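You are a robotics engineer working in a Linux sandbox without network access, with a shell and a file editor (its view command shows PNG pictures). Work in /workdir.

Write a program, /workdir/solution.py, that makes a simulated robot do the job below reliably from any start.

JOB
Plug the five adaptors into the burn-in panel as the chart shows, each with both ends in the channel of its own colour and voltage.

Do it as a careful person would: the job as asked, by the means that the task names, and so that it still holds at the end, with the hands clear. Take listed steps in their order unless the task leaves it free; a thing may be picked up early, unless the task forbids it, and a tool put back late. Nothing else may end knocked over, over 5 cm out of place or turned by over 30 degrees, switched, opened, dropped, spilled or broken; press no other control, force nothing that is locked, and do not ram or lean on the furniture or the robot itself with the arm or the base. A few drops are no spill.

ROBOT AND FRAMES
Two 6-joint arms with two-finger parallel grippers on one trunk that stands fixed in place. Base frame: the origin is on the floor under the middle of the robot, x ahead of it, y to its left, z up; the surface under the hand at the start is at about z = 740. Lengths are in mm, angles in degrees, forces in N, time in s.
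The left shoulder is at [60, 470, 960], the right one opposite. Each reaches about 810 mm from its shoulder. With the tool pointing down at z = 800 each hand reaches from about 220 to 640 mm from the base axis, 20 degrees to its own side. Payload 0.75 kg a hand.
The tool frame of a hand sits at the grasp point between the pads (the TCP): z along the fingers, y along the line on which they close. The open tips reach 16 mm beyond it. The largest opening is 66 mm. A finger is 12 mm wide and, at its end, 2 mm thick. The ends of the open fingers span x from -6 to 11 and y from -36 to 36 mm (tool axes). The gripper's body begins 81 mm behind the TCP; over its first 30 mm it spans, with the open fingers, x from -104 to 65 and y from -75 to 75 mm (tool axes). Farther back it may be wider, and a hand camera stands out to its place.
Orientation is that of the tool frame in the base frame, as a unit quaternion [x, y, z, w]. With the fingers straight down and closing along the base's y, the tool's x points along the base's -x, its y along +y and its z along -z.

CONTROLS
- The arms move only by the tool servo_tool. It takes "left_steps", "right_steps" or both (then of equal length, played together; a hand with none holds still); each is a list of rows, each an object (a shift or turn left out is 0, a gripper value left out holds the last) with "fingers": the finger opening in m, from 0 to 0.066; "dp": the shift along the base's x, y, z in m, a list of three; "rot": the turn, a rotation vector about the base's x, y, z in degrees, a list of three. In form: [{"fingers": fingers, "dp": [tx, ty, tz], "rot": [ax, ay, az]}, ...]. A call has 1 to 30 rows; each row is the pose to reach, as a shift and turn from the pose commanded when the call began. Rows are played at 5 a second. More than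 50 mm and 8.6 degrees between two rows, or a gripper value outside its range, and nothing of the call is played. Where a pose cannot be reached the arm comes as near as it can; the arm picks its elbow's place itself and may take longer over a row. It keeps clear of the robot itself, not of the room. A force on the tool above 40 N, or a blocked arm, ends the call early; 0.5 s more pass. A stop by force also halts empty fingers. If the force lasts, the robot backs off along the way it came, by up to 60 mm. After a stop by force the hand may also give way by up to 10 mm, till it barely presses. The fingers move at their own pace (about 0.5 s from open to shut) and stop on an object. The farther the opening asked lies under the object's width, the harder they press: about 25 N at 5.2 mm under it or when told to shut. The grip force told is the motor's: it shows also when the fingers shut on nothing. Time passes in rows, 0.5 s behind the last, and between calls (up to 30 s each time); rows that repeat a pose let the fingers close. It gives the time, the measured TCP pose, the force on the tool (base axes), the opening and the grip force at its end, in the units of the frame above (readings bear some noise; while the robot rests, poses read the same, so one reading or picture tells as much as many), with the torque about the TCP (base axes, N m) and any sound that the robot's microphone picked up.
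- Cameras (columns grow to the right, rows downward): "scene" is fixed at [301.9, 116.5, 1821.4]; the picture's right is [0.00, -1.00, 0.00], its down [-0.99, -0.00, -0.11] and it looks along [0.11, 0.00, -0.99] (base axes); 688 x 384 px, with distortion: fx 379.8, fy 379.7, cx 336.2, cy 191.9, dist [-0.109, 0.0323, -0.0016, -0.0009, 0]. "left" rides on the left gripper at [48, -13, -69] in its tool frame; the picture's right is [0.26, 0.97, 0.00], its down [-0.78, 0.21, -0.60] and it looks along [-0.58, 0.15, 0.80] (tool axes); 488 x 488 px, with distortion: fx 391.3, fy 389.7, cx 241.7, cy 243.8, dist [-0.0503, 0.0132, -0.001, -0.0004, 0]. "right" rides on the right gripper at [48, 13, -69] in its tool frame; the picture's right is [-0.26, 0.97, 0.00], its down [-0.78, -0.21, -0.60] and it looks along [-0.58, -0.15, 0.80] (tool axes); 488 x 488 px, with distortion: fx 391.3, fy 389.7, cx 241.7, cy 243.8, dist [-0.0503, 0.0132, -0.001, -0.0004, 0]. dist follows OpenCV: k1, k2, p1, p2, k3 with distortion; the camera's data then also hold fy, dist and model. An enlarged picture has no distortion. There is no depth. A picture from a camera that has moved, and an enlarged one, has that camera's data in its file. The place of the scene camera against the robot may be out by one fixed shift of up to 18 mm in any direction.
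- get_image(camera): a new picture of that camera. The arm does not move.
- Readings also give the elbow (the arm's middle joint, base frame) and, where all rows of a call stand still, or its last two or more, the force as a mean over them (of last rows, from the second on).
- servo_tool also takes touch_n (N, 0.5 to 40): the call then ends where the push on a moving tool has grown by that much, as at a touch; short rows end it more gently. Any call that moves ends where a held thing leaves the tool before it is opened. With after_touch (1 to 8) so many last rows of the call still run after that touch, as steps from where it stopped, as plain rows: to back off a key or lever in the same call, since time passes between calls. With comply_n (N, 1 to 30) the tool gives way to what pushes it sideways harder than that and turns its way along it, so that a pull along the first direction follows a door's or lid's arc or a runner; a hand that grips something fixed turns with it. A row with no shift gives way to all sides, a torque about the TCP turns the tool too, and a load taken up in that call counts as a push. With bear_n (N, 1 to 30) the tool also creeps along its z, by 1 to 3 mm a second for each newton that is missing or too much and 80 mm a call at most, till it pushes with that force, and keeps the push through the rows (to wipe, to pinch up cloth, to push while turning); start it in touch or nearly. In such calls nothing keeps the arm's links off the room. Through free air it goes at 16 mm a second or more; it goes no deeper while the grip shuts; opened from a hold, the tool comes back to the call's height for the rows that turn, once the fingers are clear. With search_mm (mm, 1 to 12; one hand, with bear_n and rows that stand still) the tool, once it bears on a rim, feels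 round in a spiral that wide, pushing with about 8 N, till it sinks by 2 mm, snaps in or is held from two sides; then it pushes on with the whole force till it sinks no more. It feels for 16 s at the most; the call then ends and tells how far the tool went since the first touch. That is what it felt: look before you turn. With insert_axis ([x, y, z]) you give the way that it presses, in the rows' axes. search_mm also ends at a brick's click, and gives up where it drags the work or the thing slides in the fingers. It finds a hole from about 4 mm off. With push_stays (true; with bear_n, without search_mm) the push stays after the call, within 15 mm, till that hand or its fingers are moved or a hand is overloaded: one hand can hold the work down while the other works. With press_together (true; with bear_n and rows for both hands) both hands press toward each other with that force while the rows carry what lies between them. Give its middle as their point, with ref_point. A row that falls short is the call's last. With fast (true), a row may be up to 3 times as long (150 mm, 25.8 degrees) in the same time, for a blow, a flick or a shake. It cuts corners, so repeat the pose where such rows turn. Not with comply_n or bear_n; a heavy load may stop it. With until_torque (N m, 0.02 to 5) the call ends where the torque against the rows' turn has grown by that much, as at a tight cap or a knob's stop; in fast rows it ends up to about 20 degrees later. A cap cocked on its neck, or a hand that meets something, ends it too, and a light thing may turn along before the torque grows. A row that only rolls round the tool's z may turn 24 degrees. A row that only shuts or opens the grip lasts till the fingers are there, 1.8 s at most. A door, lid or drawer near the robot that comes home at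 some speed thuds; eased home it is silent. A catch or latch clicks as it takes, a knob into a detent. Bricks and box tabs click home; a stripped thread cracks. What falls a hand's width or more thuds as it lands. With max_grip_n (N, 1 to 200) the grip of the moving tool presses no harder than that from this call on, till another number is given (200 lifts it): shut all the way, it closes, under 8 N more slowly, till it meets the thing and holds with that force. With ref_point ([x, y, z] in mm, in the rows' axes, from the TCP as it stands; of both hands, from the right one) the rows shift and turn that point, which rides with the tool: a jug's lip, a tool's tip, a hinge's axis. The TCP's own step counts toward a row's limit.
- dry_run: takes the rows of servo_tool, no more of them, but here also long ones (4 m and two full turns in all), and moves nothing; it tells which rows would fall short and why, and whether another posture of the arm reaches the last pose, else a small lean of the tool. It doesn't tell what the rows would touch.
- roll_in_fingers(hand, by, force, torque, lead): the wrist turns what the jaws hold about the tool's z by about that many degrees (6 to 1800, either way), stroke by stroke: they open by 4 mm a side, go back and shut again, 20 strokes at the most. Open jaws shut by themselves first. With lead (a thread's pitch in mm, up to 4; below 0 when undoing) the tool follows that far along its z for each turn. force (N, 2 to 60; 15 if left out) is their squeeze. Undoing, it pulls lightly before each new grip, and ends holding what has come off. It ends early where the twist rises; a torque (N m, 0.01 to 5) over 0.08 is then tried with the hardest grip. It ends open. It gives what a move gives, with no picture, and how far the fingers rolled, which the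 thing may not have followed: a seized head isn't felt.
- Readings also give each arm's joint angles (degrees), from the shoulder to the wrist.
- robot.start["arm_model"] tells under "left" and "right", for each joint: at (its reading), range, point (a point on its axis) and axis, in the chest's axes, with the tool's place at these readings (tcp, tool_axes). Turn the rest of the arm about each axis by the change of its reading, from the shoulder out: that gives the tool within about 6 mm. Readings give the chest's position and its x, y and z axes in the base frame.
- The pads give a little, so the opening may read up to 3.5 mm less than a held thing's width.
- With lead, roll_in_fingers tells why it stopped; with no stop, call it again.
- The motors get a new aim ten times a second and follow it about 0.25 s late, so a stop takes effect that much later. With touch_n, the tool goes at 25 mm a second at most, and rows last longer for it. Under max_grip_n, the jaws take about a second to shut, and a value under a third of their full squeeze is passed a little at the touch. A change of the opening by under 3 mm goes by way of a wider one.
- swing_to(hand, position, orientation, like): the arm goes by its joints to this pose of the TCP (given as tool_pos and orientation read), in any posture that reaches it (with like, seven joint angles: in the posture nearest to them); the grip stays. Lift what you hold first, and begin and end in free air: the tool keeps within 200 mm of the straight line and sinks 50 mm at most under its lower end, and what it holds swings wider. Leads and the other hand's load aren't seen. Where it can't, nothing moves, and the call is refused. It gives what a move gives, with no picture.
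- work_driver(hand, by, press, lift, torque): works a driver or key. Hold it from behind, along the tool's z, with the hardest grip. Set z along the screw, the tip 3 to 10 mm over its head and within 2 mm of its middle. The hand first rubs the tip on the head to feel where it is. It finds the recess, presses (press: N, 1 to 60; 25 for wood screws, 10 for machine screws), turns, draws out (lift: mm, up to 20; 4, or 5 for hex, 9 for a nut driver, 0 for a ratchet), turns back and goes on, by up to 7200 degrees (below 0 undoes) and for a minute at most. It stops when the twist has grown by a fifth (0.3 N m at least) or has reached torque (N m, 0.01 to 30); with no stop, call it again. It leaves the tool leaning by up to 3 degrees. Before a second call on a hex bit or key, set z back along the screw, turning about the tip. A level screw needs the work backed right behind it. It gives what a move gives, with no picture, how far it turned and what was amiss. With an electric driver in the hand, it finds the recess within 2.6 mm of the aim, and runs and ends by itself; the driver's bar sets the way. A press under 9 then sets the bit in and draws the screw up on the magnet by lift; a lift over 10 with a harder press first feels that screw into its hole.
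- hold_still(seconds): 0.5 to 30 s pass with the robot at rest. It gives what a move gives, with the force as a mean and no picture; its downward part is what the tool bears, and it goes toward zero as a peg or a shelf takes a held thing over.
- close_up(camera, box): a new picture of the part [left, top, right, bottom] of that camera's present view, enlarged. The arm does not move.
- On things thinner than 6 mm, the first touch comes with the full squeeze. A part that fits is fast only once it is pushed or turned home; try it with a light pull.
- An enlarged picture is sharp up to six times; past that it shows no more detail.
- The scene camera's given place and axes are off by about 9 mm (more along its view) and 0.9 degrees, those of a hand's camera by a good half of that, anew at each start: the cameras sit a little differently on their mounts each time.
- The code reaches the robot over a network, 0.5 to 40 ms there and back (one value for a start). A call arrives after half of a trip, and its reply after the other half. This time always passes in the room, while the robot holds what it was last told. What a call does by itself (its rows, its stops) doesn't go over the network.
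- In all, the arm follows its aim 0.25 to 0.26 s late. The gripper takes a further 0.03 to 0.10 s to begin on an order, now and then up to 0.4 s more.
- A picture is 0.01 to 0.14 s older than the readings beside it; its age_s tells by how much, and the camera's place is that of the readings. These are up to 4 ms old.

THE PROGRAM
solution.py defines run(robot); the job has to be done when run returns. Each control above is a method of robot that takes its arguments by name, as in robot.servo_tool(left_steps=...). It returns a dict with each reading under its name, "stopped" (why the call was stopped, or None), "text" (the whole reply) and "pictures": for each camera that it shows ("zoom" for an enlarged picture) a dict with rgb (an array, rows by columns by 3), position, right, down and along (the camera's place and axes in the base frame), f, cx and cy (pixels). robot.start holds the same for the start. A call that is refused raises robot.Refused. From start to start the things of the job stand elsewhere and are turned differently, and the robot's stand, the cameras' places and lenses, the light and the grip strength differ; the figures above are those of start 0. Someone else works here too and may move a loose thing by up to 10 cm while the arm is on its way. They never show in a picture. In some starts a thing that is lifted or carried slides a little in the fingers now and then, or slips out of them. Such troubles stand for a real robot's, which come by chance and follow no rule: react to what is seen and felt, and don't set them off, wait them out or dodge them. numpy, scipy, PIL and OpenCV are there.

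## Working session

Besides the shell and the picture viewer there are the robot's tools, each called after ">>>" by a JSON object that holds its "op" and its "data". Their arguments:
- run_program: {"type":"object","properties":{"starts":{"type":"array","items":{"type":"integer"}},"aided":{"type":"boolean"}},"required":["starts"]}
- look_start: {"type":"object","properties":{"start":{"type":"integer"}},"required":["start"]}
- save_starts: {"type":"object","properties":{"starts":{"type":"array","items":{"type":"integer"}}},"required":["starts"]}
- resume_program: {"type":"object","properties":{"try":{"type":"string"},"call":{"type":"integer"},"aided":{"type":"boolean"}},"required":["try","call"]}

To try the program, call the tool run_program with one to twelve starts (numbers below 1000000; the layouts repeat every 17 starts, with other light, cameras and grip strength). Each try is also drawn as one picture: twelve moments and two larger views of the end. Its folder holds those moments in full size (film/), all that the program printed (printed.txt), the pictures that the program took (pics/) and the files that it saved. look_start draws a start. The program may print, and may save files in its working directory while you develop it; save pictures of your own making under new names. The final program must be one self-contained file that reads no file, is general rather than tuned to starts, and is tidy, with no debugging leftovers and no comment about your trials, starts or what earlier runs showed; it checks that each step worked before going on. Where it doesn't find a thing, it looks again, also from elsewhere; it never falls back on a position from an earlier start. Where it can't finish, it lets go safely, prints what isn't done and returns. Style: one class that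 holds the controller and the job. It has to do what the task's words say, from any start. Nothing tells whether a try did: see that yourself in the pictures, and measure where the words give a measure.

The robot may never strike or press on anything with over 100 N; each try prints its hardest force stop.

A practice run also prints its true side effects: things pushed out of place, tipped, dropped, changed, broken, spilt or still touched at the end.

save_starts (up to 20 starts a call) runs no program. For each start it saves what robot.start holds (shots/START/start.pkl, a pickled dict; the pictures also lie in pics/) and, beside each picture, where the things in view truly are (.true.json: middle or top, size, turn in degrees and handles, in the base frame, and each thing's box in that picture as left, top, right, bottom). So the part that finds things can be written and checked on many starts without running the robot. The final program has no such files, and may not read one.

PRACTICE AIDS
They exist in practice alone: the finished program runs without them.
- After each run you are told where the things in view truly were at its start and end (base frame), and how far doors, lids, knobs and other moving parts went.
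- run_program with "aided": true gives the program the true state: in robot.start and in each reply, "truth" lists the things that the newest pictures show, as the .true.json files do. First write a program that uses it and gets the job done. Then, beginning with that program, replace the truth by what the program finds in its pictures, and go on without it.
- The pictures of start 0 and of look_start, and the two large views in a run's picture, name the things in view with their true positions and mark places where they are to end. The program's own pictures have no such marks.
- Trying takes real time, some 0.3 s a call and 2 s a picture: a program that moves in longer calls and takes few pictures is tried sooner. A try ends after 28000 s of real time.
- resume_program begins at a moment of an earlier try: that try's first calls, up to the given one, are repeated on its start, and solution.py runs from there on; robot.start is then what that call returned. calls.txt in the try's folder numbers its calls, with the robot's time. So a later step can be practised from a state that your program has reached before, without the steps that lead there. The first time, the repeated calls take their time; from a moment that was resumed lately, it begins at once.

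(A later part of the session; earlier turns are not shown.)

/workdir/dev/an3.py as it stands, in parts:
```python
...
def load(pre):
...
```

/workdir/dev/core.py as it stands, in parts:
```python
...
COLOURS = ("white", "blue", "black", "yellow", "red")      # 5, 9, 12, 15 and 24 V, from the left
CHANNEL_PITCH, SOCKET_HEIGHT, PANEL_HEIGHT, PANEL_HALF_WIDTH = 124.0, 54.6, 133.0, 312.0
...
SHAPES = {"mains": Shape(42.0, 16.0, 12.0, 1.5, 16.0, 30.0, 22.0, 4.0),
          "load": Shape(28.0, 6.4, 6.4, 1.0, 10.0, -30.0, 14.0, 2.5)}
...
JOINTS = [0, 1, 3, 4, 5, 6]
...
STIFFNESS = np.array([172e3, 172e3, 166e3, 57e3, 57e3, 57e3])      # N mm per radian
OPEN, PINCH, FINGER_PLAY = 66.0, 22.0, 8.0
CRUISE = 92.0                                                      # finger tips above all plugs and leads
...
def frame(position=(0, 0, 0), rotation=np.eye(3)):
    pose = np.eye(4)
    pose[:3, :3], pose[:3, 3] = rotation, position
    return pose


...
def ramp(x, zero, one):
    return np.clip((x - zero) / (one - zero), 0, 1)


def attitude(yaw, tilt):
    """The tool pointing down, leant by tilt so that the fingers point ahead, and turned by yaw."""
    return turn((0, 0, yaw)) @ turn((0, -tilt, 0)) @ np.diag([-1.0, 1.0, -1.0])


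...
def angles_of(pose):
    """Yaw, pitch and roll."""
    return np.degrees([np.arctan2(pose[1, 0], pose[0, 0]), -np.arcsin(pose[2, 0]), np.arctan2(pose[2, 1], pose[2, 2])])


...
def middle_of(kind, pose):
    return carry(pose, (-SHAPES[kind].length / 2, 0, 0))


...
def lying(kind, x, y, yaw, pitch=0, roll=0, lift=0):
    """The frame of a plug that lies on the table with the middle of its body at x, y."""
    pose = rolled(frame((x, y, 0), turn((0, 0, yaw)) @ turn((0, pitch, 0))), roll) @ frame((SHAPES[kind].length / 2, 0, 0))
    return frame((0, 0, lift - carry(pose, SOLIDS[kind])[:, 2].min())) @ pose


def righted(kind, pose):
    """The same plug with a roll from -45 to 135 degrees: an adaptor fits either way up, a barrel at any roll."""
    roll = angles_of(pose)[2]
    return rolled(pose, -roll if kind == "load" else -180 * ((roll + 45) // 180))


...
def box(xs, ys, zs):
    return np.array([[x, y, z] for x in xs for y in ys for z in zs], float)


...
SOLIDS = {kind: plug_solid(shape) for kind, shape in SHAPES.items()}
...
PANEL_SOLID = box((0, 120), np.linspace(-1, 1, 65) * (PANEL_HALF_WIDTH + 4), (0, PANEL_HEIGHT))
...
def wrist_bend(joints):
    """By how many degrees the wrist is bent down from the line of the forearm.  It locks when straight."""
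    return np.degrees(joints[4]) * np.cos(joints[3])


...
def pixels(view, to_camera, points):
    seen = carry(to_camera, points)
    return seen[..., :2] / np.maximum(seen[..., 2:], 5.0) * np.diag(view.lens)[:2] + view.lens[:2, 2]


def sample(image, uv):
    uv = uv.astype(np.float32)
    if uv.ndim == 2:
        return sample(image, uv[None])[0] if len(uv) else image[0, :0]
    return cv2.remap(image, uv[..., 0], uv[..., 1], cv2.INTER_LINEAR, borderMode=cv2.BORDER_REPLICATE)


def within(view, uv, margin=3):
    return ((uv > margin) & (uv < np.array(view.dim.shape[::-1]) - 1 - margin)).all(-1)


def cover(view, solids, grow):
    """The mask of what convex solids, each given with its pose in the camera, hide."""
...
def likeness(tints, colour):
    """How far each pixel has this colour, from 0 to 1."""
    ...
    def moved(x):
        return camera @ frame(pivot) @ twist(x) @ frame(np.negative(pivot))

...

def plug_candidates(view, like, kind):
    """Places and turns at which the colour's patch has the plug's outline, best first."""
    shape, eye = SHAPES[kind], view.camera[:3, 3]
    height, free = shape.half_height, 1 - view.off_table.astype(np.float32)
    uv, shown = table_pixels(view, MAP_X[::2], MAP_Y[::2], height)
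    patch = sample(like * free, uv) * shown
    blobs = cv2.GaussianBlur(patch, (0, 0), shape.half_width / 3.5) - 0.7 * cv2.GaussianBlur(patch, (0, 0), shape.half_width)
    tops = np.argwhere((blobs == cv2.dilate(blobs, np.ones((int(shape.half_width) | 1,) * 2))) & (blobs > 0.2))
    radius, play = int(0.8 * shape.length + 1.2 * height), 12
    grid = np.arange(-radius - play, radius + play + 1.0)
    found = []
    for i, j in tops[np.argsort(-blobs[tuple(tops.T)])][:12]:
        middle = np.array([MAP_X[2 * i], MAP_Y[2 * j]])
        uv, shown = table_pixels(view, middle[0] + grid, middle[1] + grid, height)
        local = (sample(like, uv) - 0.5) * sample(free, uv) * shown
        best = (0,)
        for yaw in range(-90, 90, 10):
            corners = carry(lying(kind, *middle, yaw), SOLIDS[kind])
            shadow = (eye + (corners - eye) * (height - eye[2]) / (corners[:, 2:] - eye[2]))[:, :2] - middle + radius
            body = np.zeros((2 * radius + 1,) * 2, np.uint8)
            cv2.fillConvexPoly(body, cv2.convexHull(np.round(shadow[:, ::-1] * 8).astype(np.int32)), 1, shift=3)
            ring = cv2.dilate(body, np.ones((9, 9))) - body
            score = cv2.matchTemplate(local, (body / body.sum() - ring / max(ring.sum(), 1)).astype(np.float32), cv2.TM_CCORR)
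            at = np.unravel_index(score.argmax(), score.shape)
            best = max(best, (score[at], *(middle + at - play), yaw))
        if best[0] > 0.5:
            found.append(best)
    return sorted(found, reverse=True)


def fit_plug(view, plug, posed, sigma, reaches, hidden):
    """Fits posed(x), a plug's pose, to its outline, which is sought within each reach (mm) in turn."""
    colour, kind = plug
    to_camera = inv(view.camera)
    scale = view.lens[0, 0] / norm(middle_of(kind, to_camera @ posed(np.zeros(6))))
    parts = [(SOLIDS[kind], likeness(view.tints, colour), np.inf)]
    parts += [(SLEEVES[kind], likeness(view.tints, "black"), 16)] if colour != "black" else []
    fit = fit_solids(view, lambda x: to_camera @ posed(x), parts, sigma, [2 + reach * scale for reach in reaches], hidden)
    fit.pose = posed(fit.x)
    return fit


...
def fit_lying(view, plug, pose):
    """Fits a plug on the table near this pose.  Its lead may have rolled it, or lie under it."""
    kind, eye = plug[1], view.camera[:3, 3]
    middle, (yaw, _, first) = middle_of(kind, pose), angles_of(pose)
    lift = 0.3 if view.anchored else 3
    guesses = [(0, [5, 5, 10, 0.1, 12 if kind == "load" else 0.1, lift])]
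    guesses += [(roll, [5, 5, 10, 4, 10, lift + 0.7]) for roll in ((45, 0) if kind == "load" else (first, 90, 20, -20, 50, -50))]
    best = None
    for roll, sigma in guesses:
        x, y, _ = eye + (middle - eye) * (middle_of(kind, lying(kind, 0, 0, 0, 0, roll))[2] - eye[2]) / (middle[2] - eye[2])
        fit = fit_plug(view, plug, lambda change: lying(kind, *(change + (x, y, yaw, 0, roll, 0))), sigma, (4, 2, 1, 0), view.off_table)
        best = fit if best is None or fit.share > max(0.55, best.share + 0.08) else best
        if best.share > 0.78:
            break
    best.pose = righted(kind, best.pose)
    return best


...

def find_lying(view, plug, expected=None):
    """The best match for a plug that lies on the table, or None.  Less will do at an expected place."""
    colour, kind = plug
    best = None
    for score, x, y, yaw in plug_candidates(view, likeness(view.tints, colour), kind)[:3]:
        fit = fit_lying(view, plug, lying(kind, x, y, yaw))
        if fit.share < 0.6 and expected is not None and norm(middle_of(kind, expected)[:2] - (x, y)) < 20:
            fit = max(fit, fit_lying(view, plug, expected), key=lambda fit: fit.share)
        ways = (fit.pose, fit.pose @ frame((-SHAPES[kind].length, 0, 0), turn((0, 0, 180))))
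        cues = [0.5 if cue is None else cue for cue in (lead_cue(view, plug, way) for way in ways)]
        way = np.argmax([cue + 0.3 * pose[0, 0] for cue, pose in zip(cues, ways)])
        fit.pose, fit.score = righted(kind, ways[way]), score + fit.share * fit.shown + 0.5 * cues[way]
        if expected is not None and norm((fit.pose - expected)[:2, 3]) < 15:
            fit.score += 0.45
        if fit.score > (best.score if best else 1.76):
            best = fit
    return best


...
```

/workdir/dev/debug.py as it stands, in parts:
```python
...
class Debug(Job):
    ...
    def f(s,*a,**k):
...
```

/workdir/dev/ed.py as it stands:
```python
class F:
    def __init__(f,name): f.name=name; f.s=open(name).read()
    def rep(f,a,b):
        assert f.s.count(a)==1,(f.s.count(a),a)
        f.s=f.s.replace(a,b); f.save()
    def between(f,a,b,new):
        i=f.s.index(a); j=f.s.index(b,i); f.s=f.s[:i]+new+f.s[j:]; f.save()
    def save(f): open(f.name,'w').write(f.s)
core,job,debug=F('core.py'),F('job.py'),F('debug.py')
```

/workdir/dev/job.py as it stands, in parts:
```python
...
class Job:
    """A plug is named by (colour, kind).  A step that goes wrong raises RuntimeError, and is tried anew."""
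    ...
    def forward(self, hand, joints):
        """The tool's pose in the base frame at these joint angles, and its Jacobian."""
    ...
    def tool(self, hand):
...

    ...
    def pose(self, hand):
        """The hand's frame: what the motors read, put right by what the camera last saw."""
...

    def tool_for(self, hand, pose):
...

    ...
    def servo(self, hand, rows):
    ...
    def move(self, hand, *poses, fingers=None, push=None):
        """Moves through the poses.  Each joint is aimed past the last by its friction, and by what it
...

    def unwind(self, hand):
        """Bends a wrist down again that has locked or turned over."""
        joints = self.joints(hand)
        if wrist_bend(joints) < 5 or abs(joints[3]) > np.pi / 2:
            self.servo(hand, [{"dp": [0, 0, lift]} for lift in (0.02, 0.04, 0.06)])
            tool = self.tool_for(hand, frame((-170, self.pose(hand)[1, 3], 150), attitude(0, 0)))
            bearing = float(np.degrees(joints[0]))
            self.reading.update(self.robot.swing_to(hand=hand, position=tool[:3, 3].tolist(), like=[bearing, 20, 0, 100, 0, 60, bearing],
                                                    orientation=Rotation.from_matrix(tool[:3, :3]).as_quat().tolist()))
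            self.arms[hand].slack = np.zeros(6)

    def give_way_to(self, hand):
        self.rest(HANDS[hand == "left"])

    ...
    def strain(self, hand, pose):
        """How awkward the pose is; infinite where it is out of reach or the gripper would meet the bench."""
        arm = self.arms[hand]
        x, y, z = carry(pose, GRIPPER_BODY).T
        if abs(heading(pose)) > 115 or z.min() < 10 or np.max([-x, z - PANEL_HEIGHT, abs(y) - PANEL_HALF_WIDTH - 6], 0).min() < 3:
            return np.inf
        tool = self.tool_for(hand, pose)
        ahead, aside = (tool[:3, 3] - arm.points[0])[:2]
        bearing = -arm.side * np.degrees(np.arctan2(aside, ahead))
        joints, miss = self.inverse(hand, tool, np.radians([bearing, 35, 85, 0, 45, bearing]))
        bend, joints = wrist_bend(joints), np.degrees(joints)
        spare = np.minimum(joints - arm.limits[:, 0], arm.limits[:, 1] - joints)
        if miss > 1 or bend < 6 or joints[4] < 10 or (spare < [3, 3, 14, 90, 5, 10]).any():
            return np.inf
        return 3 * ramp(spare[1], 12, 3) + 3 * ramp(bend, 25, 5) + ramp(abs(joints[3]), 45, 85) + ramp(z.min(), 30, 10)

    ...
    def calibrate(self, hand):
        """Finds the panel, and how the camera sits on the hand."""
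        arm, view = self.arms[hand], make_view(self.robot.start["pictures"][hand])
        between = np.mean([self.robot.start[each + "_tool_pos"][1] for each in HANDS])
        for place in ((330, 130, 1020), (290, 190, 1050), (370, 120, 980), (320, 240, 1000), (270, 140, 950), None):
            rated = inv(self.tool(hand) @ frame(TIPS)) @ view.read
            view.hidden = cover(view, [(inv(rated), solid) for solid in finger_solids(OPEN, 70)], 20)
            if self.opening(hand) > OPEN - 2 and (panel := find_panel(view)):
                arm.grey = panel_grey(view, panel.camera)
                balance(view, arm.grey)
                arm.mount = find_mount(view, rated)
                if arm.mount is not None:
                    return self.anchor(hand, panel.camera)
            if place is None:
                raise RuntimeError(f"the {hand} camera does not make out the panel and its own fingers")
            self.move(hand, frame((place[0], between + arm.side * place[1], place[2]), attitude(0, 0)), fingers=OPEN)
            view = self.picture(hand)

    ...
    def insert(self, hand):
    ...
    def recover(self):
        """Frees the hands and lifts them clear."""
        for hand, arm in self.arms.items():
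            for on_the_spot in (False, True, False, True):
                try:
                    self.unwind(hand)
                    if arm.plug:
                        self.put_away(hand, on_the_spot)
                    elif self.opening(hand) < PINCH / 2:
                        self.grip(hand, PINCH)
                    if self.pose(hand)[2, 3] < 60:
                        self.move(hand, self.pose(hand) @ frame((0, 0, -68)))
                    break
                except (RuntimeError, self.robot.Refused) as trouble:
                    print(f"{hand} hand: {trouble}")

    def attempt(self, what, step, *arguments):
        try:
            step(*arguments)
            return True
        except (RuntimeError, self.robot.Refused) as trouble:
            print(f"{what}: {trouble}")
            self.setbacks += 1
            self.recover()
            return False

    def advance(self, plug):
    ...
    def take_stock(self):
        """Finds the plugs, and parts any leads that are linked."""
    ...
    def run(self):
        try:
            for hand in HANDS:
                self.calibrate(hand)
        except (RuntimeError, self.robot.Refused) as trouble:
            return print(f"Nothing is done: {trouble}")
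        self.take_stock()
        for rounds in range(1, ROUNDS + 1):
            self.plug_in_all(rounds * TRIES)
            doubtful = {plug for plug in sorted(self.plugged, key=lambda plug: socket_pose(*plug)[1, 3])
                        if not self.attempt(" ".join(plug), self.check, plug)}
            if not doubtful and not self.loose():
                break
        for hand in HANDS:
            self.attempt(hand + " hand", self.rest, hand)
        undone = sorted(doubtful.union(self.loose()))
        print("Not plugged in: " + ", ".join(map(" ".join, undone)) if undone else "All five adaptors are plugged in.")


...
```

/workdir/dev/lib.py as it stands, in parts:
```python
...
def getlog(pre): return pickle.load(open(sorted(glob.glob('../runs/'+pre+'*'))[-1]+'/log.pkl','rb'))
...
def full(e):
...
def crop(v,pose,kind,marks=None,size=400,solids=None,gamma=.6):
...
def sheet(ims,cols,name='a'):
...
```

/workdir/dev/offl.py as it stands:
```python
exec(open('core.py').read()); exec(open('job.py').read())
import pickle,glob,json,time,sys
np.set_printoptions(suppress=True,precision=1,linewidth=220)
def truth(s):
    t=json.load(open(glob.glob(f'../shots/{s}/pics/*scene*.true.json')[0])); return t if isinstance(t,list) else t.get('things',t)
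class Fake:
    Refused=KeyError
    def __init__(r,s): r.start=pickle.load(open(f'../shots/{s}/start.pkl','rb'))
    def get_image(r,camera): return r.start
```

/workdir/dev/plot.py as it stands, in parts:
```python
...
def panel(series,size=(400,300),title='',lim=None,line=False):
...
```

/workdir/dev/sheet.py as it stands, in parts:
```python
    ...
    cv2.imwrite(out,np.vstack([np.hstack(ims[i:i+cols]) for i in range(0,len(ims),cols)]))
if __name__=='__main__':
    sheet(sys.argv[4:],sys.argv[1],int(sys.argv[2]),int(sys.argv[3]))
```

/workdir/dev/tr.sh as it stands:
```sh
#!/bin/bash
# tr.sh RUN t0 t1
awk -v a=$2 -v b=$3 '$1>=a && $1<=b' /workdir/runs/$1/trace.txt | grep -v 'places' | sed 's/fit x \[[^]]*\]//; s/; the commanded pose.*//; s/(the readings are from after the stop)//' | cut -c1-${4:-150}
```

```bash
cd /workdir/dev; cat > e4.py <<'EOF'
from ed import *
job.between('''    def unwind(self, hand):''','''    def give_way_to(''','''    def swing(self, hand, tool, joints):
        """Goes by the joints to a pose of the tool, in the posture nearest to these angles (degrees)."""
        self.reading.update(self.robot.swing_to(hand=hand, position=tool[:3, 3].tolist(), like=np.insert(joints, 2, 0).tolist(),
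                                                orientation=Rotation.from_matrix(tool[:3, :3]).as_quat().tolist()))
        self.arms[hand].slack = np.zeros(6)

    def bend_elbow(self, hand):
        """An elbow that is nearly straight may fold the wrong way and lock.  It is bent with the tool kept where it is."""
        joints = np.array(self.reading[hand + "_joint angles"])[JOINTS]
        if joints[2] < LEAST_ELBOW:
            joints += (2 * LEAST_ELBOW - joints[2]) * np.array([0, -0.56, 1, 0, -0.44, 0])
            self.swing(hand, self.forward(hand, np.radians(joints))[0], joints)

    def bend_wrist(self, hand):
        """Bends a wrist down again that has locked or turned over."""
        joints = self.joints(hand)
        if wrist_bend(joints) < 5 or abs(joints[3]) > np.pi / 2:
            self.servo(hand, [{"dp": [0, 0, lift]} for lift in (0.02, 0.04, 0.06)])
            bearing = np.degrees(joints[0])
            self.swing(hand, self.tool_for(hand, frame((-170, self.pose(hand)[1, 3], 150), attitude(0, 0))),
                       [bearing, 20, 100, 0, 60, bearing])

''')
job.rep('''                    self.unwind(hand)
''','''                    self.bend_elbow(hand)
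                    self.bend_wrist(hand)
''')
job.rep('''            self.move(hand, frame((place[0], between''','''            self.bend_elbow(hand)
            self.move(hand, frame((place[0], between''')
job.rep('''        self.take_stock()
''','''        self.recover()
        self.take_stock()
''')
job.rep("(spare < [3, 3, 14, 90, 5, 10]).any()","(spare < [3, 3, LEAST_ELBOW, 90, 5, 10]).any()")
job.rep('''It is bent with the tool kept where it is.''','''It is bent with the tool hardly moved.''')
core.rep('''OPEN, PINCH,''','''LEAST_ELBOW = 25.0                                                 # degrees
OPEN, PINCH,''')
EOF
python e4.py; cat > t13.py <<'EOF'
exec(open('offl.py').read())
j=Job(Fake(1010))
for q in ([57.4,54.9,10.9,0,117,57],[63.5,45.9,13.6,0,121.8,63],[56.8,60.7,2.3,0,122.8,56.5],[60,68,20,0,80,60]):
    q=np.array(q,float); p=q+(50-q[2])*np.array([0,-.56,1,0,-.44,0]); print(q,p,j.forward('right',np.radians(p))[0][:3,3]-j.forward('right',np.radians(q))[0][:3,3])
EOF
python t13.py
for s in 1001 1003 1005 1011; do grep -n "TROUBLE stopped" ../runs/030_start$s/trace.txt | cut -c1-110; done
```

```text
[ 57.4  54.9  10.9   0.  117.   57. ] [57.4 33.  50.   0.  99.8 57. ] [-22.7 -35.6   8.9]
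[ 63.5  45.9  13.6   0.  121.8  63. ] [ 63.5  25.5  50.    0.  105.8  63. ] [-18.7 -37.5   1.8]
[ 56.8  60.7   2.3   0.  122.8  56.5] [ 56.8  34.   50.    0.  101.8  56.5] [-23.4 -35.7  15.8]
[60. 68. 20.  0. 80. 60.] [60.  51.2 50.   0.  66.8 60. ] [-17.4 -30.2  15.6]
663:  783    TROUBLE stopped in row 11 (left hand): the force on the tool passed its limit at 41 N (the readin
667:  785    TROUBLE stopped in row 5 (left hand): the force on the tool passed its limit at 51 N (the reading
688:  804     TROUBLE stopped in row 1 (left hand): the arm was blocked; the commanded pose is now the measure
742:  810    TROUBLE stopped in row 1 (right hand): the force on the tool passed its limit at 57 N (the readin
754:  824    TROUBLE stopped in row 2 (right hand): the force on the tool passed its limit at 40 N (the readin
824:  906     TROUBLE stopped in row 3 (right hand): the force on the tool passed its limit at 40 N (the readi
913:  980     TROUBLE stopped in row 1 (left hand): the force on the tool passed its limit at 40 N (the readin
```

```bash
cd /workdir/dev; sed -n 655,692p ../runs/030_start1001/trace.txt | sed 's/fit x \[[^]]*\]//' | cut -c1-150; echo; sed -n 728,760p ../runs/030_start1003/trace.txt | sed 's/fit x \[[^]]*\]//'| cut -c1-150; echo;  sed -n 815,826p ../runs/030_start1005/trace.txt | sed 's/fit x \[[^]]*\]//'| cut -c1-150; echo;  sed -n 903,914p ../runs/030_start1011/trace.txt | sed 's/fit x \[[^]]*\]//'| cut -c1-150
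```

```text
  772  plug_in white load
  772   pick_up left white load 21
  775    look 155 l 304 0.98  [-106.6   55.4   64.6] d [-2.3 -0.9  0.3] [-0.3  0.5 -0.2]
  775    found  n 47 share 0.87 shown 1.00 (-58 67 7 y-24) score 2.65
  777    MISS left [-79.3  76.3  28.5] [-3.  -0.7 -6.3] [-0.   1.7  0.2] [34.7, 30.8, 0.0, 106.3, -7.5, 23.7, 14.3]
  777    look 156 l 51 0.94  [-81.8  77.3  21.6] d [ 0.5  1.8 -0.5] [-0.  -1.6  0.2]
  780    grip 11.3 [-12.4   0.   -0.6]
  780   insert left
  783    TROUBLE stopped in row 11 (left hand): the force on the tool passed its limit at 41 N (the readings are from after the stop); the commanded p
  783  recover 
  783   free_spot -> (-186 76 6 y0)
  783   lay_down left (-186 76 6 y0)
  785    TROUBLE stopped in row 5 (left hand): the force on the tool passed its limit at 51 N (the readings are from after the stop); the commanded po
  785   lay_down left (-89 70 6 y-12)
  786     look 157 l 37 1.0  [-102.3   71.3   25.4] d [-1.  -0.8 -0. ] [-0.5  0.1 -0.1]
  786    held [-14.6  -0.1   1. ] (-88 68 25 y-12 p-4 r0)
  788    MISS left [-103.    72.8    7.4] [ 3.2 -3.8  3.5] [-0.8 -0.6 -0.1] [38.0, 32.3, 0.0, 105.3, -13.0, 27.6, 33.4]
  791    look 158 l 176 0.99  [-132.4   81.3   65.5] d [ 2.1 -0.8  0.6] [ 0.2  1.  -0.1]
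  791    found  n 39 share 0.74 shown 1.00 (-83 65 6 y-28) score 2.32
  791  plug_in white load
  791   pick_up left white load 15
  792    look 159 l 172 0.97  [-119.8   87.9   68. ] d [-0.5  1.6 -0.5] [ 0.1 -0.3  0.3]
  792    found  n 42 share 0.76 shown 1.00 (-83 66 6 y-28) score 2.48
  794    look 160 l 44 0.94  [-104.1   73.8   29.4] d [-0.7 -0.2  0.5] [ 0.1 -0.1 -0.1]
  797    grip 11.6 [-12.2   0.   -1.6]
  797   insert left
  800    MISS left [-44.2 218.   81. ] [ -7.1 -23.1  -1.3] [-0.3  0.3 -2. ] [20.4, 22.2, 0.0, 105.7, -5.9, 38.5, 19.5]
  800     look 161 l 42 0.89  [-50.9 194.1  80.4] d [ 0.3 -0.8  0.7] [-0.5  0.1 -0.2]
  800    held [-13.8  -0.1  -1.3] (-37 194 81 y-2)
  802    MISS left [-30.8 217.9  53.3] [ -5.4 -19.3   1.5] [-0.7  0.2 -1.5] [19.0, 26.7, 0.0, 104.3, -5.7, 34.6, 19.0]
  802     look 162 l 48 1.0  [-36.2 198.6  54.7] d [ 0.   0.  -0.1] [ 0.2 -0.1  0.1]
  802    held [-14.   -0.1  -1.1] (-22 198 56 y-2)
  803     . None [ -7.2 -17.5   0.4] [-8.8, -16.4, 0.4]
  804     TROUBLE stopped in row 1 (left hand): the arm was blocked; the commanded pose is now the measured one
  804  recover 
  804   free_spot -> (-96 194 6 y0)
  804   lay_down left (-96 194 6 y0)
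  807     look 163 l 38 1.0  [-107.1  192.    32. ] d [1.4 0.8 0.9] [-0.2  0.5 -0.3]

  800   confirm left white load
  800     look 172 l 102 0.99  [-54.8 221.7 110.4] d [1.2 3.3 0.4] [ 0.3 -0.4  0.1]
  800    measure_gap -> -0.6
  800  check white mains
  801   confirm left white mains
  801     look 173 l 73 0.95  [-52.4 275.6 112.6] d [ 1.7  0.4 -0.1] [ 0.8 -0.4  0.3]
  801    measure_gap -> -0.7
  801  plug_in red mains
  801   pick_up right red mains 39
  806    MISS right [-90.3 -78.5  53.3] [  1.8  -5.9 -14.8] [-0.6  0.7  0.3] [54.9, 49.3, 0.0, 72.0, -16.2, 23.9, 24.0]
  806    look 174 r 183 0.93  [-91.8 -82.   37.5] d [-3.3  2.4 -0.9] [-1.4  1.1  0.9]
  806    found  n 44 share 0.75 shown 0.74 (-34 -30 12 y41) score 1.97
  808    MISS right [-62.8 -54.7  28.3] [-10.   -0.7  -6.6] [-1.   1.7 -0.5] [55.1, 57.5, 0.0, 59.1, -15.3, 28.0, 24.4]
  808    look 175 r 96 0.86  [-73.5 -56.5  21.2] d [-0.7 -1.2 -0.4] [ 0.1 -0.3  0.1]
  810    TROUBLE stopped in row 1 (right hand): the force on the tool passed its limit at 57 N (the readings are from after the stop); the commanded p
  810  recover 
  811  survey -70
  814   MISS right [-200. -420.  190.] [ 2.   2.6 10.6] [-0.1 -1.4 -0.7] [31.7, -1.1, 0.0, 111.2, 0.5, 68.6, 31.3]
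  816   MISS left [-195.  -70.  170.] [ 3.6  2.9 -8.1] [ 1.4 -0.2 -0.3] [55.5, 30.8, 0.0, 73.0, -3.3, 76.2, 54.2]
  816   look 176 l 229 0.95  [-195.4  -66.3  158.2] d [-4.   0.8 -3.7] [-1.6  1.2  0.4]
  816  places redm(-34 -30 12 y41)
  816  plug_in red mains
  816   pick_up right red mains 39
  822    MISS right [-90.2 -78.8  53.3] [  1.   -7.2 -11.9] [-0.7  0.6  0. ] [54.6, 48.3, 0.0, 73.8, -18.7, 21.9, 27.0]
  822    look 177 r 179 0.94  [-89.1 -83.8  43. ] d [0.1 2.2 1.5] [0.2 0.4 0.2]
  822    found  n 48 share 0.79 shown 0.75 (-34 -30 12 y41) score 2.09
  824    TROUBLE stopped in row 2 (right hand): the force on the tool passed its limit at 40 N (the readings are from after the stop); the commanded p
  824  recover 
  825  tug red mains
  825   survey -29.5
  828    MISS right [-200. -420.  190.] [3.8 4.2 8.5] [ 0.2 -1.2 -0.2] [31.5, -0.6, 0.0, 111.3, 0.4, 68.2, 30.5]
  830    MISS left [-195.   -29.5  170. ] [ 3.5 -1.3 -7.9] [ 0.6 -0.1 -0.6] [53.3, 25.4, 0.0, 81.4, -4.8, 73.1, 51.9]
  830    look 178 l 198 0.98  [-192.3  -33.7  161.9] d [-0.9 -2.9 -0.2] [ 0.   0.  -0.3]

  899    held [-12.9  -0.1  -1.5] (-18 -159 53 y-1)
  900     . None [-3.8  2.8  0.5] [-0.4, -1.1, 1.5]
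  901     . None [-3.9  1.1  0.1] [9.7, 11.1, -2.1]
  902     . None [-3.4 -0.5  0.4] [-5.6, -5.2, 1.6]
  902     . 0 [-0.5  0.7 -1. ] [0.4, 0.5, 1.2]
  903     . 1.5 [ 2.5 -0.8  1.9] [-8.6, -9.3, 0.1]
  904     . 3 [5.  0.5 0. ] [-11.8, -9.9, 1.0]
  904    find_way_in -> True
  905     . 10 [8.6 0.8 3.4] [-27.9, -23.4, -5.4]
  906     TROUBLE stopped in row 3 (right hand): the force on the tool passed its limit at 40 N (the readings are from after the stop); the commanded 
  906  recover 
  908    . -8 [-22.5   7.3  10.2] [9.9, 11.0, -1.4]

  968     look 214 l 96 0.99  [-50.4 236.1 110.3] d [-0.1 -0.6 -0.1] [ 0.  -0.1 -0.1]
  969     look 215 l 105 0.96  [-49.7 204.8 111.4] d [-0.5  0.4  0.1] [-0.   0.1  0.1]
  971    look 216 l 69 0.87  [-22.4 219.6  72.7] d [0.4 0.3 0.2] [ 0.2 -0.2  0.1]
  974    grip 12.7 [-14.4   0.   -2.7]
  975     . 10 [10.4 -2.   0.1] [-17.9, 2.4, 1.3]
  976     . 13 [10.9 -2.  -0. ] [-22.1, 5.3, 1.3]
  976     . 16 [11.1 -2.1 -0.1] [-28.0, 4.9, 2.6]
  977     . 19 [11.4 -2.  -0.1] [-29.7, 7.3, 1.3]
  978     . 21 [13.6 -1.7  0.1] [-30.1, 5.4, -0.4]
  978     . 23 [17.2 -1.1  1. ] [-28.5, 5.2, -1.5]
  980     TROUBLE stopped in row 1 (left hand): the force on the tool passed its limit at 40 N (the readings are from after the stop); the commanded p
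  980  recover 
```

```bash
cd /workdir/dev; grep -n "DROP\|TROUBLE" ../runs/030_start1008/trace.txt | cut -c1-120 | head -14; tail -75 ../runs/030_start1008/trace.txt | grep -A1 "survey" | grep -v "^--" | cut -c1-100 | head -50; cat q.py ls.py
```

```text
59:   70    DROP ('yellow', 'mains') lay_down 15 16
60:   75    TROUBLE the plug slipped out of the fingers
164:  186    DROP ('red', 'mains') lay_down 9 14
165:  190    TROUBLE the plug slipped out of the fingers
192:  216    DROP ('red', 'load') lay_down 2 14
193:  221    TROUBLE the plug slipped out of the fingers
354:  369    DROP ('red', 'load') insert 11 15
355:  373    TROUBLE the plug slipped out of the fingers
429:  456    DROP ('red', 'mains') insert 0 2
430:  459    TROUBLE the plug slipped out of the fingers
509:  540     TROUBLE the fingers shut to 0.0 mm, not on the plug
529:  557     DROP ('blue', 'load') find_way_in 0 1
530:  559     TROUBLE the plug slipped out of the fingers
542:  573    TROUBLE the fingers missed the lead
  994  survey -30 -255 205 -16
  998   look 255 l 101 0.93  [-252.8  -24.7  203.2] d [2.4 3.8 2.3] [ 0.8  1.1 -1. ]
  998  survey 130 -255 205 -16
 1000   look 256 l 123 0.9  [-254.2  126.5  208. ] d [-0.7 -2.5 -0.9] [-0.6 -0.2  0.3]
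 1000  survey 290 -255 205 -16
 1002   look 257 l 79 0.84  [-256.4  285.6  206.5] d [-0.3 -3.1 -1. ] [-0.8 -0.6  0.1]
 1002  survey -190 -265
 1005   look 258 r 214 0.98  [-267.6 -191.7  167.7] d [-1.9 -0.2  0.1] [-0.1 -0.1 -0.2]
 1005  survey -340 -265
 1007   look 259 r 60 1.0  [-260.2 -338.2  174. ] d [ 2.4  1.2 -0.2] [-0.1  0.3 -0.1]
 1007  survey -50 -265
 1011   MISS left [-265.  -50.  170.] [-3.1  3.2 -6.4] [ 0.8 -0.5 -0.4] [64.1, 19.5, 0.0, 90.6, -7.6
 1011  survey 110 -265
 1013   look 261 l 213 0.96  [-263.   108.6  174.4] d [-1.6 -1.3 -0.2] [-0.4 -0.1  0.1]
 1013  survey 270 -265
 1015   look 262 l 144 0.9  [-268.7  266.   173.9] d [ 0.1 -3.8  0.1] [-1.1 -0.3 -0.3]
exec(open('lib.py').read())
# q.py size cols run:idx,idx ...   (mosaics after these looks)
ims=[]
for a in sys.argv[3:]:
    d,idx=a.split(':'); L=getlog(d); idx=[int(i)%len(L) for i in idx.split(',')]
    for i in idx:
        e=L[i]; im=cv2.resize(cv2.rotate(cv2.imdecode(e['pic']['rgb'],1)[:,:,::-1],cv2.ROTATE_180),(int(sys.argv[1]),)*2,interpolation=cv2.INTER_AREA)
        cv2.putText(im,f"{d[9:]}:{i} {e['hand'][0]} {e['tag']} {e['time']:.0f}s",(3,14),0,.5,(255,0,255),1); ims.append(im)
sheet(ims,int(sys.argv[2]))
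import sys,pickle,cv2,numpy as np,glob
d=sorted(glob.glob('/workdir/runs/'+sys.argv[1]+'*'))[-1]; size=int(sys.argv[2]); cols=int(sys.argv[3]); tags=sys.argv[4:]
L=pickle.load(open(d+'/log.pkl','rb')); ims=[]
for i,e in enumerate(L):
    if tags and e['tag'] not in tags and str(i) not in tags: continue
    im=cv2.resize(cv2.rotate(cv2.imdecode(e['pic']['rgb'],1)[:,:,::-1],cv2.ROTATE_180),(size,size),interpolation=cv2.INTER_AREA if size<488 else cv2.INTER_CUBIC)
    cv2.putText(im,f"{i} {e['hand'][0]} {e['tag']}",(3,14),0,.5,(255,0,255),1); ims.append(im)
while len(ims)%cols: ims.append(ims[0]*0)
cv2.imwrite('/workdir/v/a.png',np.vstack([np.hstack(ims[i:i+cols]) for i in range(0,len(ims),cols)]))
```

```bash
cd /workdir/dev; sed -n 430,450p ../runs/030_start1008/trace.txt | cut -c1-100 | grep -v "places\|MISS"; cat > t14.py <<'EOF'
exec(open('lib.py').read())
L=getlog('030_start1008'); plug=('red','mains'); ims=[]
for i,e in enumerate(L):
    if e['tag']=='survey' and 459<e['time']<540:
        v=full(e); P=lying('mains',-29,-173,-62); uv=pixels(v,inv(v.camera),middle_of('mains',P))
        if within(v,uv):
            c=plug_candidates(v,likeness(v.tints,'red'),'mains')[:2]
            fs=[fit_lying(v,plug,lying('mains',*k[1:])) for k in c]
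            print(i,e['args'],np.round(c,2).tolist(),[(round(f.share,2),round(f.shown,2)) for f in fs])
            ims.append(crop(v,P,'mains',size=240))
sheet(ims[:10],5)
EOF
python t14.py
```

```text
  459    TROUBLE the plug slipped out of the fingers
  459  recover 
  462  survey -180
  464   look 97 r 258 0.99  [-193.  -179.7  172.6] d [-0.2 -0.2  1.2] [0.1 0.1 0.2]
  464  survey -310
  466   look 98 r 74 1.0  [-192.2 -309.9  173.6] d [ 0.3  1.  -0.5] [-0.1  0.1 -0.1]
  466  survey -70
  471   look 99 l 272 0.99  [-199.5  -70.7  164.2] d [-1.9 -0.6  1.1] [-0.3  0.1 -0. ]
  471  survey 80
  473   look 100 l 263 0.98  [-194.4   78.3  172.7] d [-0.7 -2.  -0.2] [-0.4 -0.1  0.3]
  473  survey 230
  474   look 101 l 185 0.98  [-195.6  226.1  172.2] d [-0.9 -2.4  0.1] [-0.7 -0.4 -0. ]
  474  survey -240 -140
  478   look 102 r 158 0.98  [-143.4 -242.   165.8] d [-0.4 -1.1  0.1] [ 0.1 -0.   0.2]
97 [-180] [[0.51, -37.0, -172.0, 0.0]] [(0.91, np.float64(0.76))]
98 [-310] [[0.52, -178.0, -432.0, 0.0]] [(0.4, np.float64(1.0))]
99 [-70] [] []
102 [-240, -140] [] []
103 [-110, -140] [] []
108 [-180, -255, 205, -16] [[0.51, -37.0, -172.0, 0.0]] [(0.97, np.float64(0.74))]
113 [-190, -265] [] []
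114 [-340, -265] [[0.57, -124.0, -437.0, -80.0], [0.55, -179.0, -433.0, 0.0]] [(0.32, np.float64(1.0)), (0.57, np.float64(0.88))]
115 [-50, -265] [] []
```

View /workdir/v/a.png

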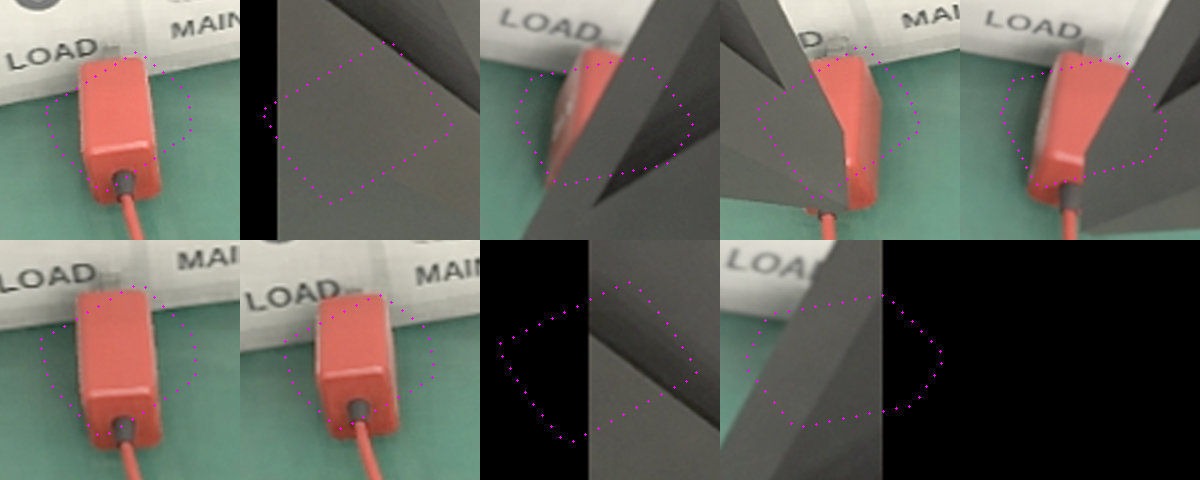

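```bash
cd /workdir/dev; grep -n "DROP\|TROUBLE\|tug white\|pick_up . *white mains\|pick_up left white mains\|best_pinch" ../runs/030_start1007/trace.txt | cut -c1-130 | sed -n 14,80p
```

```text
213:  251    TROUBLE the plug slipped out of the fingers
226:  262    DROP ('blue', 'mains') insert 10 13
228:  267    TROUBLE the plug slipped out of the fingers
253:  291   best_pinch -> left (-62 268 0 y155 p24 r180) (-161 251 8 y180 p4 r180)
319:  398   TROUBLE the plug was not found
374:  472    TROUBLE the plug does not lie square between the fingers
378:  472    DROP ('blue', 'mains') lay_down 13 14
379:  477    TROUBLE the plug slipped out of the fingers
449:  557    DROP ('red', 'load') insert 8 16
451:  562    TROUBLE the plug slipped out of the fingers
464:  574    DROP ('red', 'load') insert 12 16
466:  579    TROUBLE the plug slipped out of the fingers
474:  585   best_pinch -> right (-119 -193 0 y128 p4 r180) (-186 -226 8 y180 p4 r180)
626:  742   pick_up left white mains 12
634:  747    TROUBLE the plug is not where it was
710:  817     TROUBLE the fingers shut to 0.0 mm, not on the plug
736:  846     TROUBLE stopped in row 2 (left hand): the force on the tool passed its limit at 40 N (the readings are from after th
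897:  972    TROUBLE the plug did not go in
1054: 1117     TROUBLE the fingers shut to 0.1 mm, not on the plug
1110: 1156   pick_up left white mains 24
1114: 1164    TROUBLE stopped in row 1 (left hand): the force on the tool passed its limit at 45 N (the readings are from after th
1160: 1202  tug white mains
1163: 1205   best_pinch -> left (-136 109 0 y180 p4 r180) (-196 128 8 y180 p4 r180)
1169: 1220   tug white mains
1172: 1222    best_pinch -> left (-113 105 0 y-174 p4 r180) (-204 92 8 y180 p4 r180)
1175: 1230    TROUBLE the fingers missed the lead
1181: 1234   tug white mains
1184: 1235    best_pinch -> left (-113 107 0 y-179 p4 r180) (-205 92 8 y180 p4 r180)
1188: 1243    TROUBLE the fingers missed the lead
1194: 1247   tug white mains
1197: 1249    best_pinch -> left (-113 108 0 y-176 p4 r180) (-205 92 8 y180 p4 r180)
1200: 1256    TROUBLE the fingers missed the lead
1288: 1323   tug white mains
1292: 1324    best_pinch -> left (-112 115 0 y-174 p4 r180) (-207 92 8 y180 p4 r180)
1299: 1338   pick_up left white mains 15
1306: 1349    TROUBLE the plug slipped out of the fingers
1314: 1354  tug white mains
1317: 1355   best_pinch -> left (-152 71 0 y147 p4 r180) (-229 23 8 y180 p4 r180)
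1320: 1362   TROUBLE the fingers missed the lead
1326: 1366   pick_up left white mains 24
1329: 1372    TROUBLE the plug has moved
1332: 1372   pick_up left white mains 18
1339: 1387    TROUBLE the plug has moved
1345: 1390   pick_up left white mains 15
1350: 1405    TROUBLE the plug does not lie square between the fingers
1358: 1416  tug white mains
1361: 1418   best_pinch -> left (-222 115 0 y-121 p4 r180) (-255 68 8 y-90 p4 r180)
1364: 1426   TROUBLE the fingers missed the lead
1447: 1478   pick_up left white mains 18
1591: 1608    TROUBLE the plug did not go in
1680: 1680     TROUBLE the fingers shut to 0.0 mm, not on the plug
```

```bash
cd /workdir/dev; ./tr.sh 030_start1007 735 760 120 | grep -v MISS; ./tr.sh 030_start1007 1150 1260 120 | grep "look\|found\|TROUBLE" | cut -c1-75 | tail -22; cat > t15.py <<'EOF'
exec(open('lib.py').read())
L=getlog('030_start1007')
print([(i,e['tag'],round(e['time'])) for i,e in enumerate(L) if 742<e['time']<756 or 1156<e['time']<1166 or 1220<e['time']<1232 or 1590<e['time']<1630])
EOF
python t15.py
```

```text
  736     . 8 [11.3 -0.5 -1.5] [-14.4, 8.6, 1.2]
  737     . 11 [11.4 -0.7 -1.6] [-19.1, 12.6, 3.3]
  738     . 14 [11.5 -0.9 -1.4] [-19.2, 10.3, -0.2]
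  740     . 1 [11.3 -0.1 -1.2] [-0.1, -1.4, 0.3]
  742   confirm left black load
  742     look 153 l 159 1.0  [-57.2 -33.2 105. ] d [ 0.4 -0.3  0.8] [-0.2  0.3 -0. ]
  742    measure_gap -> -0.6
  742  clear_lane white
  742  plug_in white mains
  742   pick_up left white mains 12
  745    look 154 l 146 1.0  [-132.3  258.5   77.2] d [ 8.  10.2 -2.7] [ 2.6 -0.8  0.4]
  745    found None
  746    look 155 l 114 0.99  [-138.1  277.1   72.1] d [ 0.   1.6 -1.1] [ 0.5 -0.2  0.3]
  746    found None
  747    look 156 l 166 1.0  [-135.8  235.1   72.9] d [ 0.2 -0.9  0.3] [-0.4  0.2 -0.2]
  747    found None
  747    TROUBLE the plug is not where it was
  747  recover 
  747  survey 230
  749   look 157 l 209 0.98  [-191.6  232.4  169.1] d [ 1.1  3.6 -0.9] [ 0.9 -0.1  0.6]
  749  survey 80
  750   look 158 l 225 0.92  [-197.    75.8  168.9] d [-2.1 -4.8 -0.3] [-1.4 -0.  -0. ]
  750  survey -70
  753   look 159 l 281 0.99  [-198.1  -72.7  164.6] d [-2.7 -3.1 -0.3] [-0.8  0.1  0.5]
  753  survey -180
  758   look 160 r 260 0.98  [-197.5 -173.9  167.6] d [-2.1  3.3  2.3] [0.5 0.3 1.3]
  758  survey -310
  760   look 161 r 57 0.98  [-193.6 -309.4  172.4] d [ 0.2  0.4 -0.2] [ 0.3 -0.4 -0.5]
  760  survey 320 -140
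 1200   look 257 l 159 0.98  [-250.7  137.3  200.6] d [ 4.2  7.5 -4.9] [ 1.
 1202   look 258 l 94 0.84  [-258.7  -34.5  201.1] d [-3.3 -5.  -0.2] [-1.1
 1205    look 259 l 248 0.95  [-190.9  121.3  178.1] d [3.  1.3 5.4] [ 0.5 
 1207   look 260 l 93 0.91  [-158.2  107.4   66.1] d [-1.4 -1.3 -0.7] [-0.2
 1209   look 261 l 15 0.79 UNANCHORED [-137.1  111.4   23.7] d [0. 0. 0.] [
 1220    look 262 l 254 0.98  [-190.7  117.8  169.7] d [1.4 1.2 0.6] [0.2 0
 1222     look 263 l 279 0.98  [-194.3  127.1  171.4] d [ 0. -0.  0.] [-0.1
 1224    look 264 l 102 0.94  [-134.8  106.5   67.8] d [-1.3 -1.   0.1] [-0
 1226    look 265 l 17 0.94 UNANCHORED [-114.   109.    23.1] d [0. 0. 0.] 
 1230    TROUBLE the fingers missed the lead
 1234   look 266 l 187 0.97  [-194.6   79.1  169.1] d [ 0.5 -0.4 -0.1] [-0.
 1235     look 267 l 280 0.98  [-193.5  129.6  170.2] d [0.9 1.3 0.1] [ 0.3
 1238    look 268 l 97 0.95  [-134.3  108.4   61.7] d [-1.1 -0.8 -0.9] [ 0.
 1240    look 269 l 20 0.95  [-114.7  108.8   28. ] d [-0.4 -0.1  0.3] [0. 
 1243    TROUBLE the fingers missed the lead
 1247   look 270 l 190 0.97  [-191.4   78.   172. ] d [ 0.9 -0.8  0.5] [-0.
 1249     look 271 l 282 0.99  [-193.4  129.4  171.8] d [0.4 1.7 0.3] [ 0.3
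 1251    look 272 l 109 0.97  [-132.8  106.7   65.6] d [-0.9 -0.5 -0.4] [-0
 1252    look 273 l 15 0.94 UNANCHORED [-115.8  110.5   25.7] d [0. 0. 0.] 
 1256    TROUBLE the fingers missed the lead
 1259    look 274 l 224 0.95  [-194.4  115.    70.2] d [-4.3 -7.   1.7] [-2
 1259    found  n 48 share 0.89 shown 1.00 (-145 131 6 y13) score 2.58
[(154, 'pick_up', 745), (155, 'pick_up', 746), (156, 'pick_up', 747), (157, 'survey', 749), (158, 'survey', 750), (159, 'survey', 753), (244, 'pick_up', 1160), (245, 'pick_up', 1162), (262, 'survey', 1220), (263, 'survey', 1222), (264, 'tug', 1224), (265, 'tug', 1226), (348, 'measure_hold', 1610), (349, 'lay_down', 1615), (350, 'survey', 1619), (351, 'survey', 1621), (352, 'survey', 1623), (353, 'survey', 1627), (354, 'survey', 1629)]
```

```bash
cd /workdir/dev; python q.py 330 4 030_start1007:154,157,243,244,263,264,349,350
```

```text
(no output)
```

View /workdir/v/a.png

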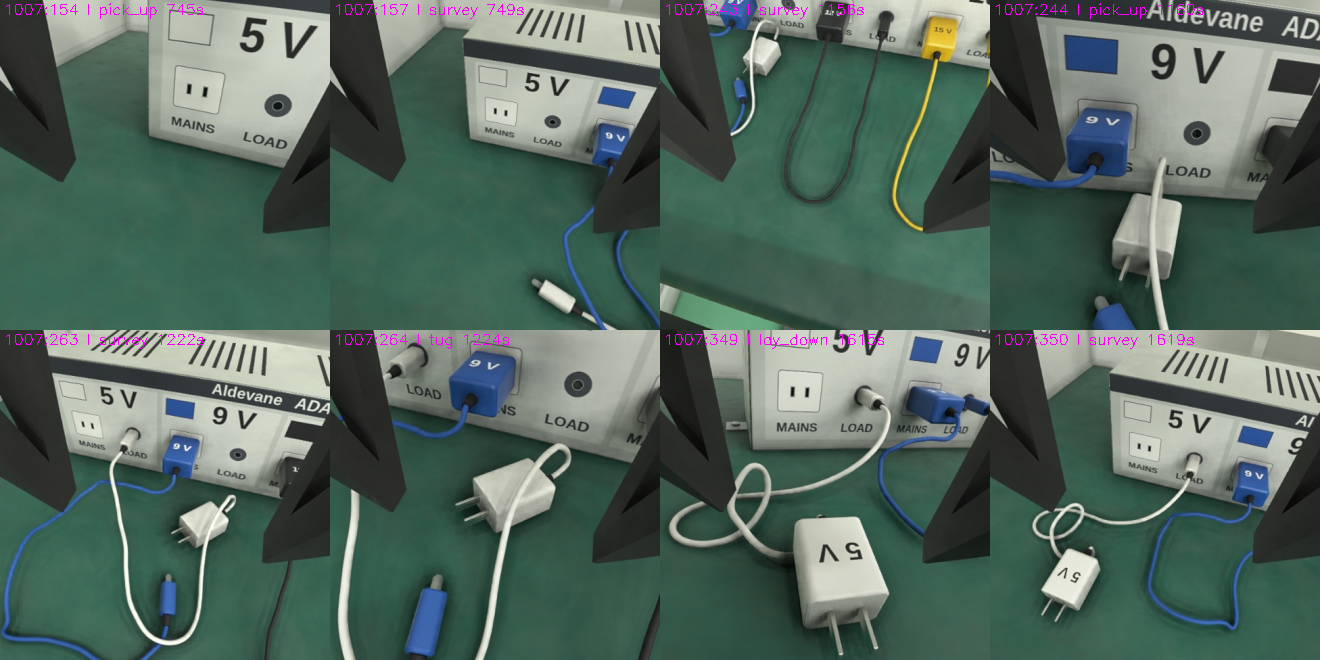

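```bash
cd /workdir/dev; cp core.py core_old.py; cat > e5.py <<'EOF'
from ed import *
core.rep('''def plug_candidates(view, like, kind):
    """Places and turns at which the colour's patch has the plug's outline, best first."""
    shape, eye = SHAPES[kind], view.camera[:3, 3]
    height, free = shape.half_height, 1 - view.off_table.astype(np.float32)
''','''def blind_to(view, colour):
    """Where a plug on the table cannot be made out.  Only the coloured ones show against the foot of the panel."""
    if colour in ("white", "black"):
        return view.off_table
    return view.hidden | cover(view, [(inv(view.camera), PANEL_SOLID + [0, 0, SOCKET_HEIGHT])], 1)


def plug_candidates(view, plug):
    """Places and turns at which the colour's patch has the plug's outline, best first."""
    colour, kind = plug
    shape, eye, like = SHAPES[kind], view.camera[:3, 3], likeness(view.tints, colour)
    height, free = shape.half_height, 1 - blind_to(view, colour).astype(np.float32)
''')
core.rep('''    kind, eye = plug[1], view.camera[:3, 3]
    middle, (yaw''','''    kind, eye, blind = plug[1], view.camera[:3, 3], blind_to(view, plug[0])
    middle, (yaw''')
core.rep("sigma, (4, 2, 1, 0), view.off_table)","sigma, (4, 2, 1, 0), blind)")
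core.rep('''def find_lying(''','''def pin_cue(view, pose):
    """How much the picture shows of two pins before an adaptor: 0 to 1, and a half where they would be hidden."""
    to_camera = inv(view.camera) @ pose
    hidden = view.off_table | cover(view, [(to_camera, SOLIDS["mains"])], 1)
    uv = pixels(view, to_camera, box((7, 10, 13), (-6.35, 6.35), [0])[:, None] + box([0], np.linspace(-2, 2, 9), [0]))
    shown = (within(view, uv) & (sample(hidden, uv) == 0)).all(1)
    contrast = np.ptp(sample(likeness(view.tints, "table"), uv), axis=1)
    return np.where(shown, ramp(contrast, 0.2, 0.7), 0.5).reshape(3, 2).mean(0).min()


def find_lying(''')
core.rep("plug_candidates(view, likeness(view.tints, colour), kind)[:3]","plug_candidates(view, plug)[:3]")
core.rep('''    colour, kind = plug
    best = None
''','''    kind, best = plug[1], None
''')
core.rep('''        way = np.argmax([cue + 0.3 * pose[0, 0] for cue, pose in zip(cues, ways)])
        fit.pose, fit.score = righted(kind, ways[way]), score + fit.share * fit.shown + 0.5 * cues[way]
''','''        pins = [pin_cue(view, way) if kind == "mains" else 0 for way in ways]
        way = np.argmax([cue + pin + 0.25 * pose[0, 0] for cue, pin, pose in zip(cues, pins, ways)])
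        fit.pose = righted(kind, ways[way])
        fit.score = score + fit.share * min(1, 1.2 * fit.shown) + 0.5 * max(cues[way], pins[way])
''')
EOF
python e5.py; nproc; cat > t16.py <<'EOF'
import sys,multiprocessing as mp
src=open('lib.py').read()
OLD={}; exec(src.replace("core.py","core_old.py"),OLD)
exec(src)
cv2.setNumThreads(1)
def work(d):
    L=pickle.load(open(d+'/log.pkl','rb')); out=[]; n=0
    idx=[i for i,e in enumerate(L) if e['tag'] in('survey','pick_up','lay_down')]
    if len(idx)>70: idx=idx[::len(idx)//50]
    for i in idx:
        e=L[i]; v=full(e)
        plugs=[(c,k) for c in COLOURS for k in SHAPES if (c,k) not in e['plugged']] if e['tag']=='survey' else [a for a in e['args'] if isinstance(a,tuple)][:1]
        for p in plugs:
            a=OLD['find_lying'](v,p); b=find_lying(v,p); n+=1
            if (a is None)!=(b is None) or a is not None and (norm((a.pose-b.pose)[:3,3])>3):
                f=lambda r: None if r is None else (np.round(middle_of(p[1],r.pose)[:2]).tolist(),np.round(angles_of(r.pose)[[0,2]]).tolist(),round(float(r.score),2),round(r.share,2))
                k=e['places'].get(p); ok=None if k is None or b is None else round(float(norm((b.pose-k)[:2,3])))
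                out.append((d[8:],i,p,f(a),f(b),ok,None if b is None else b.pose))
    return n,out
if __name__=='__main__':
    ds=sorted(glob.glob('../runs/028_*')+glob.glob('../runs/030_*'))
    with mp.Pool(4) as P: R=P.map(work,ds,1)
    pickle.dump(R,open('t16.pkl','wb')); print(sum(r[0] for r in R),sum(len(r[1]) for r in R))
EOF
OMP_NUM_THREADS=1 timeout 570 python t16.py
```

```text
2
```

```bash
cd /workdir/dev; ls -la t16.pkl core_old.py; grep -c "pin_cue\|blind_to" core.py; pgrep -af t16.py; sed -i 's/mp.Pool(4)/mp.Pool(2)/; s/if len(idx)>70: idx=idx\[::len(idx)\/\/50\]/idx=idx[::max(1,len(idx)\/\/(14 if "028_" in d else 36))]/' t16.py; grep -n "idx=idx" t16.py; (OMP_NUM_THREADS=1 OPENBLAS_NUM_THREADS=1 nohup python t16.py > t16.out 2>&1 &); sleep 560; cat t16.out
```

```text
-rw-r--r-- 1 agent agent 37290 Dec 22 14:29 core_old.py
5
9:    idx=idx[::max(1,len(idx)//(14 if "028_" in d else 36))]
1607 27ls: cannot access 't16.pkl': No such file or directory
```

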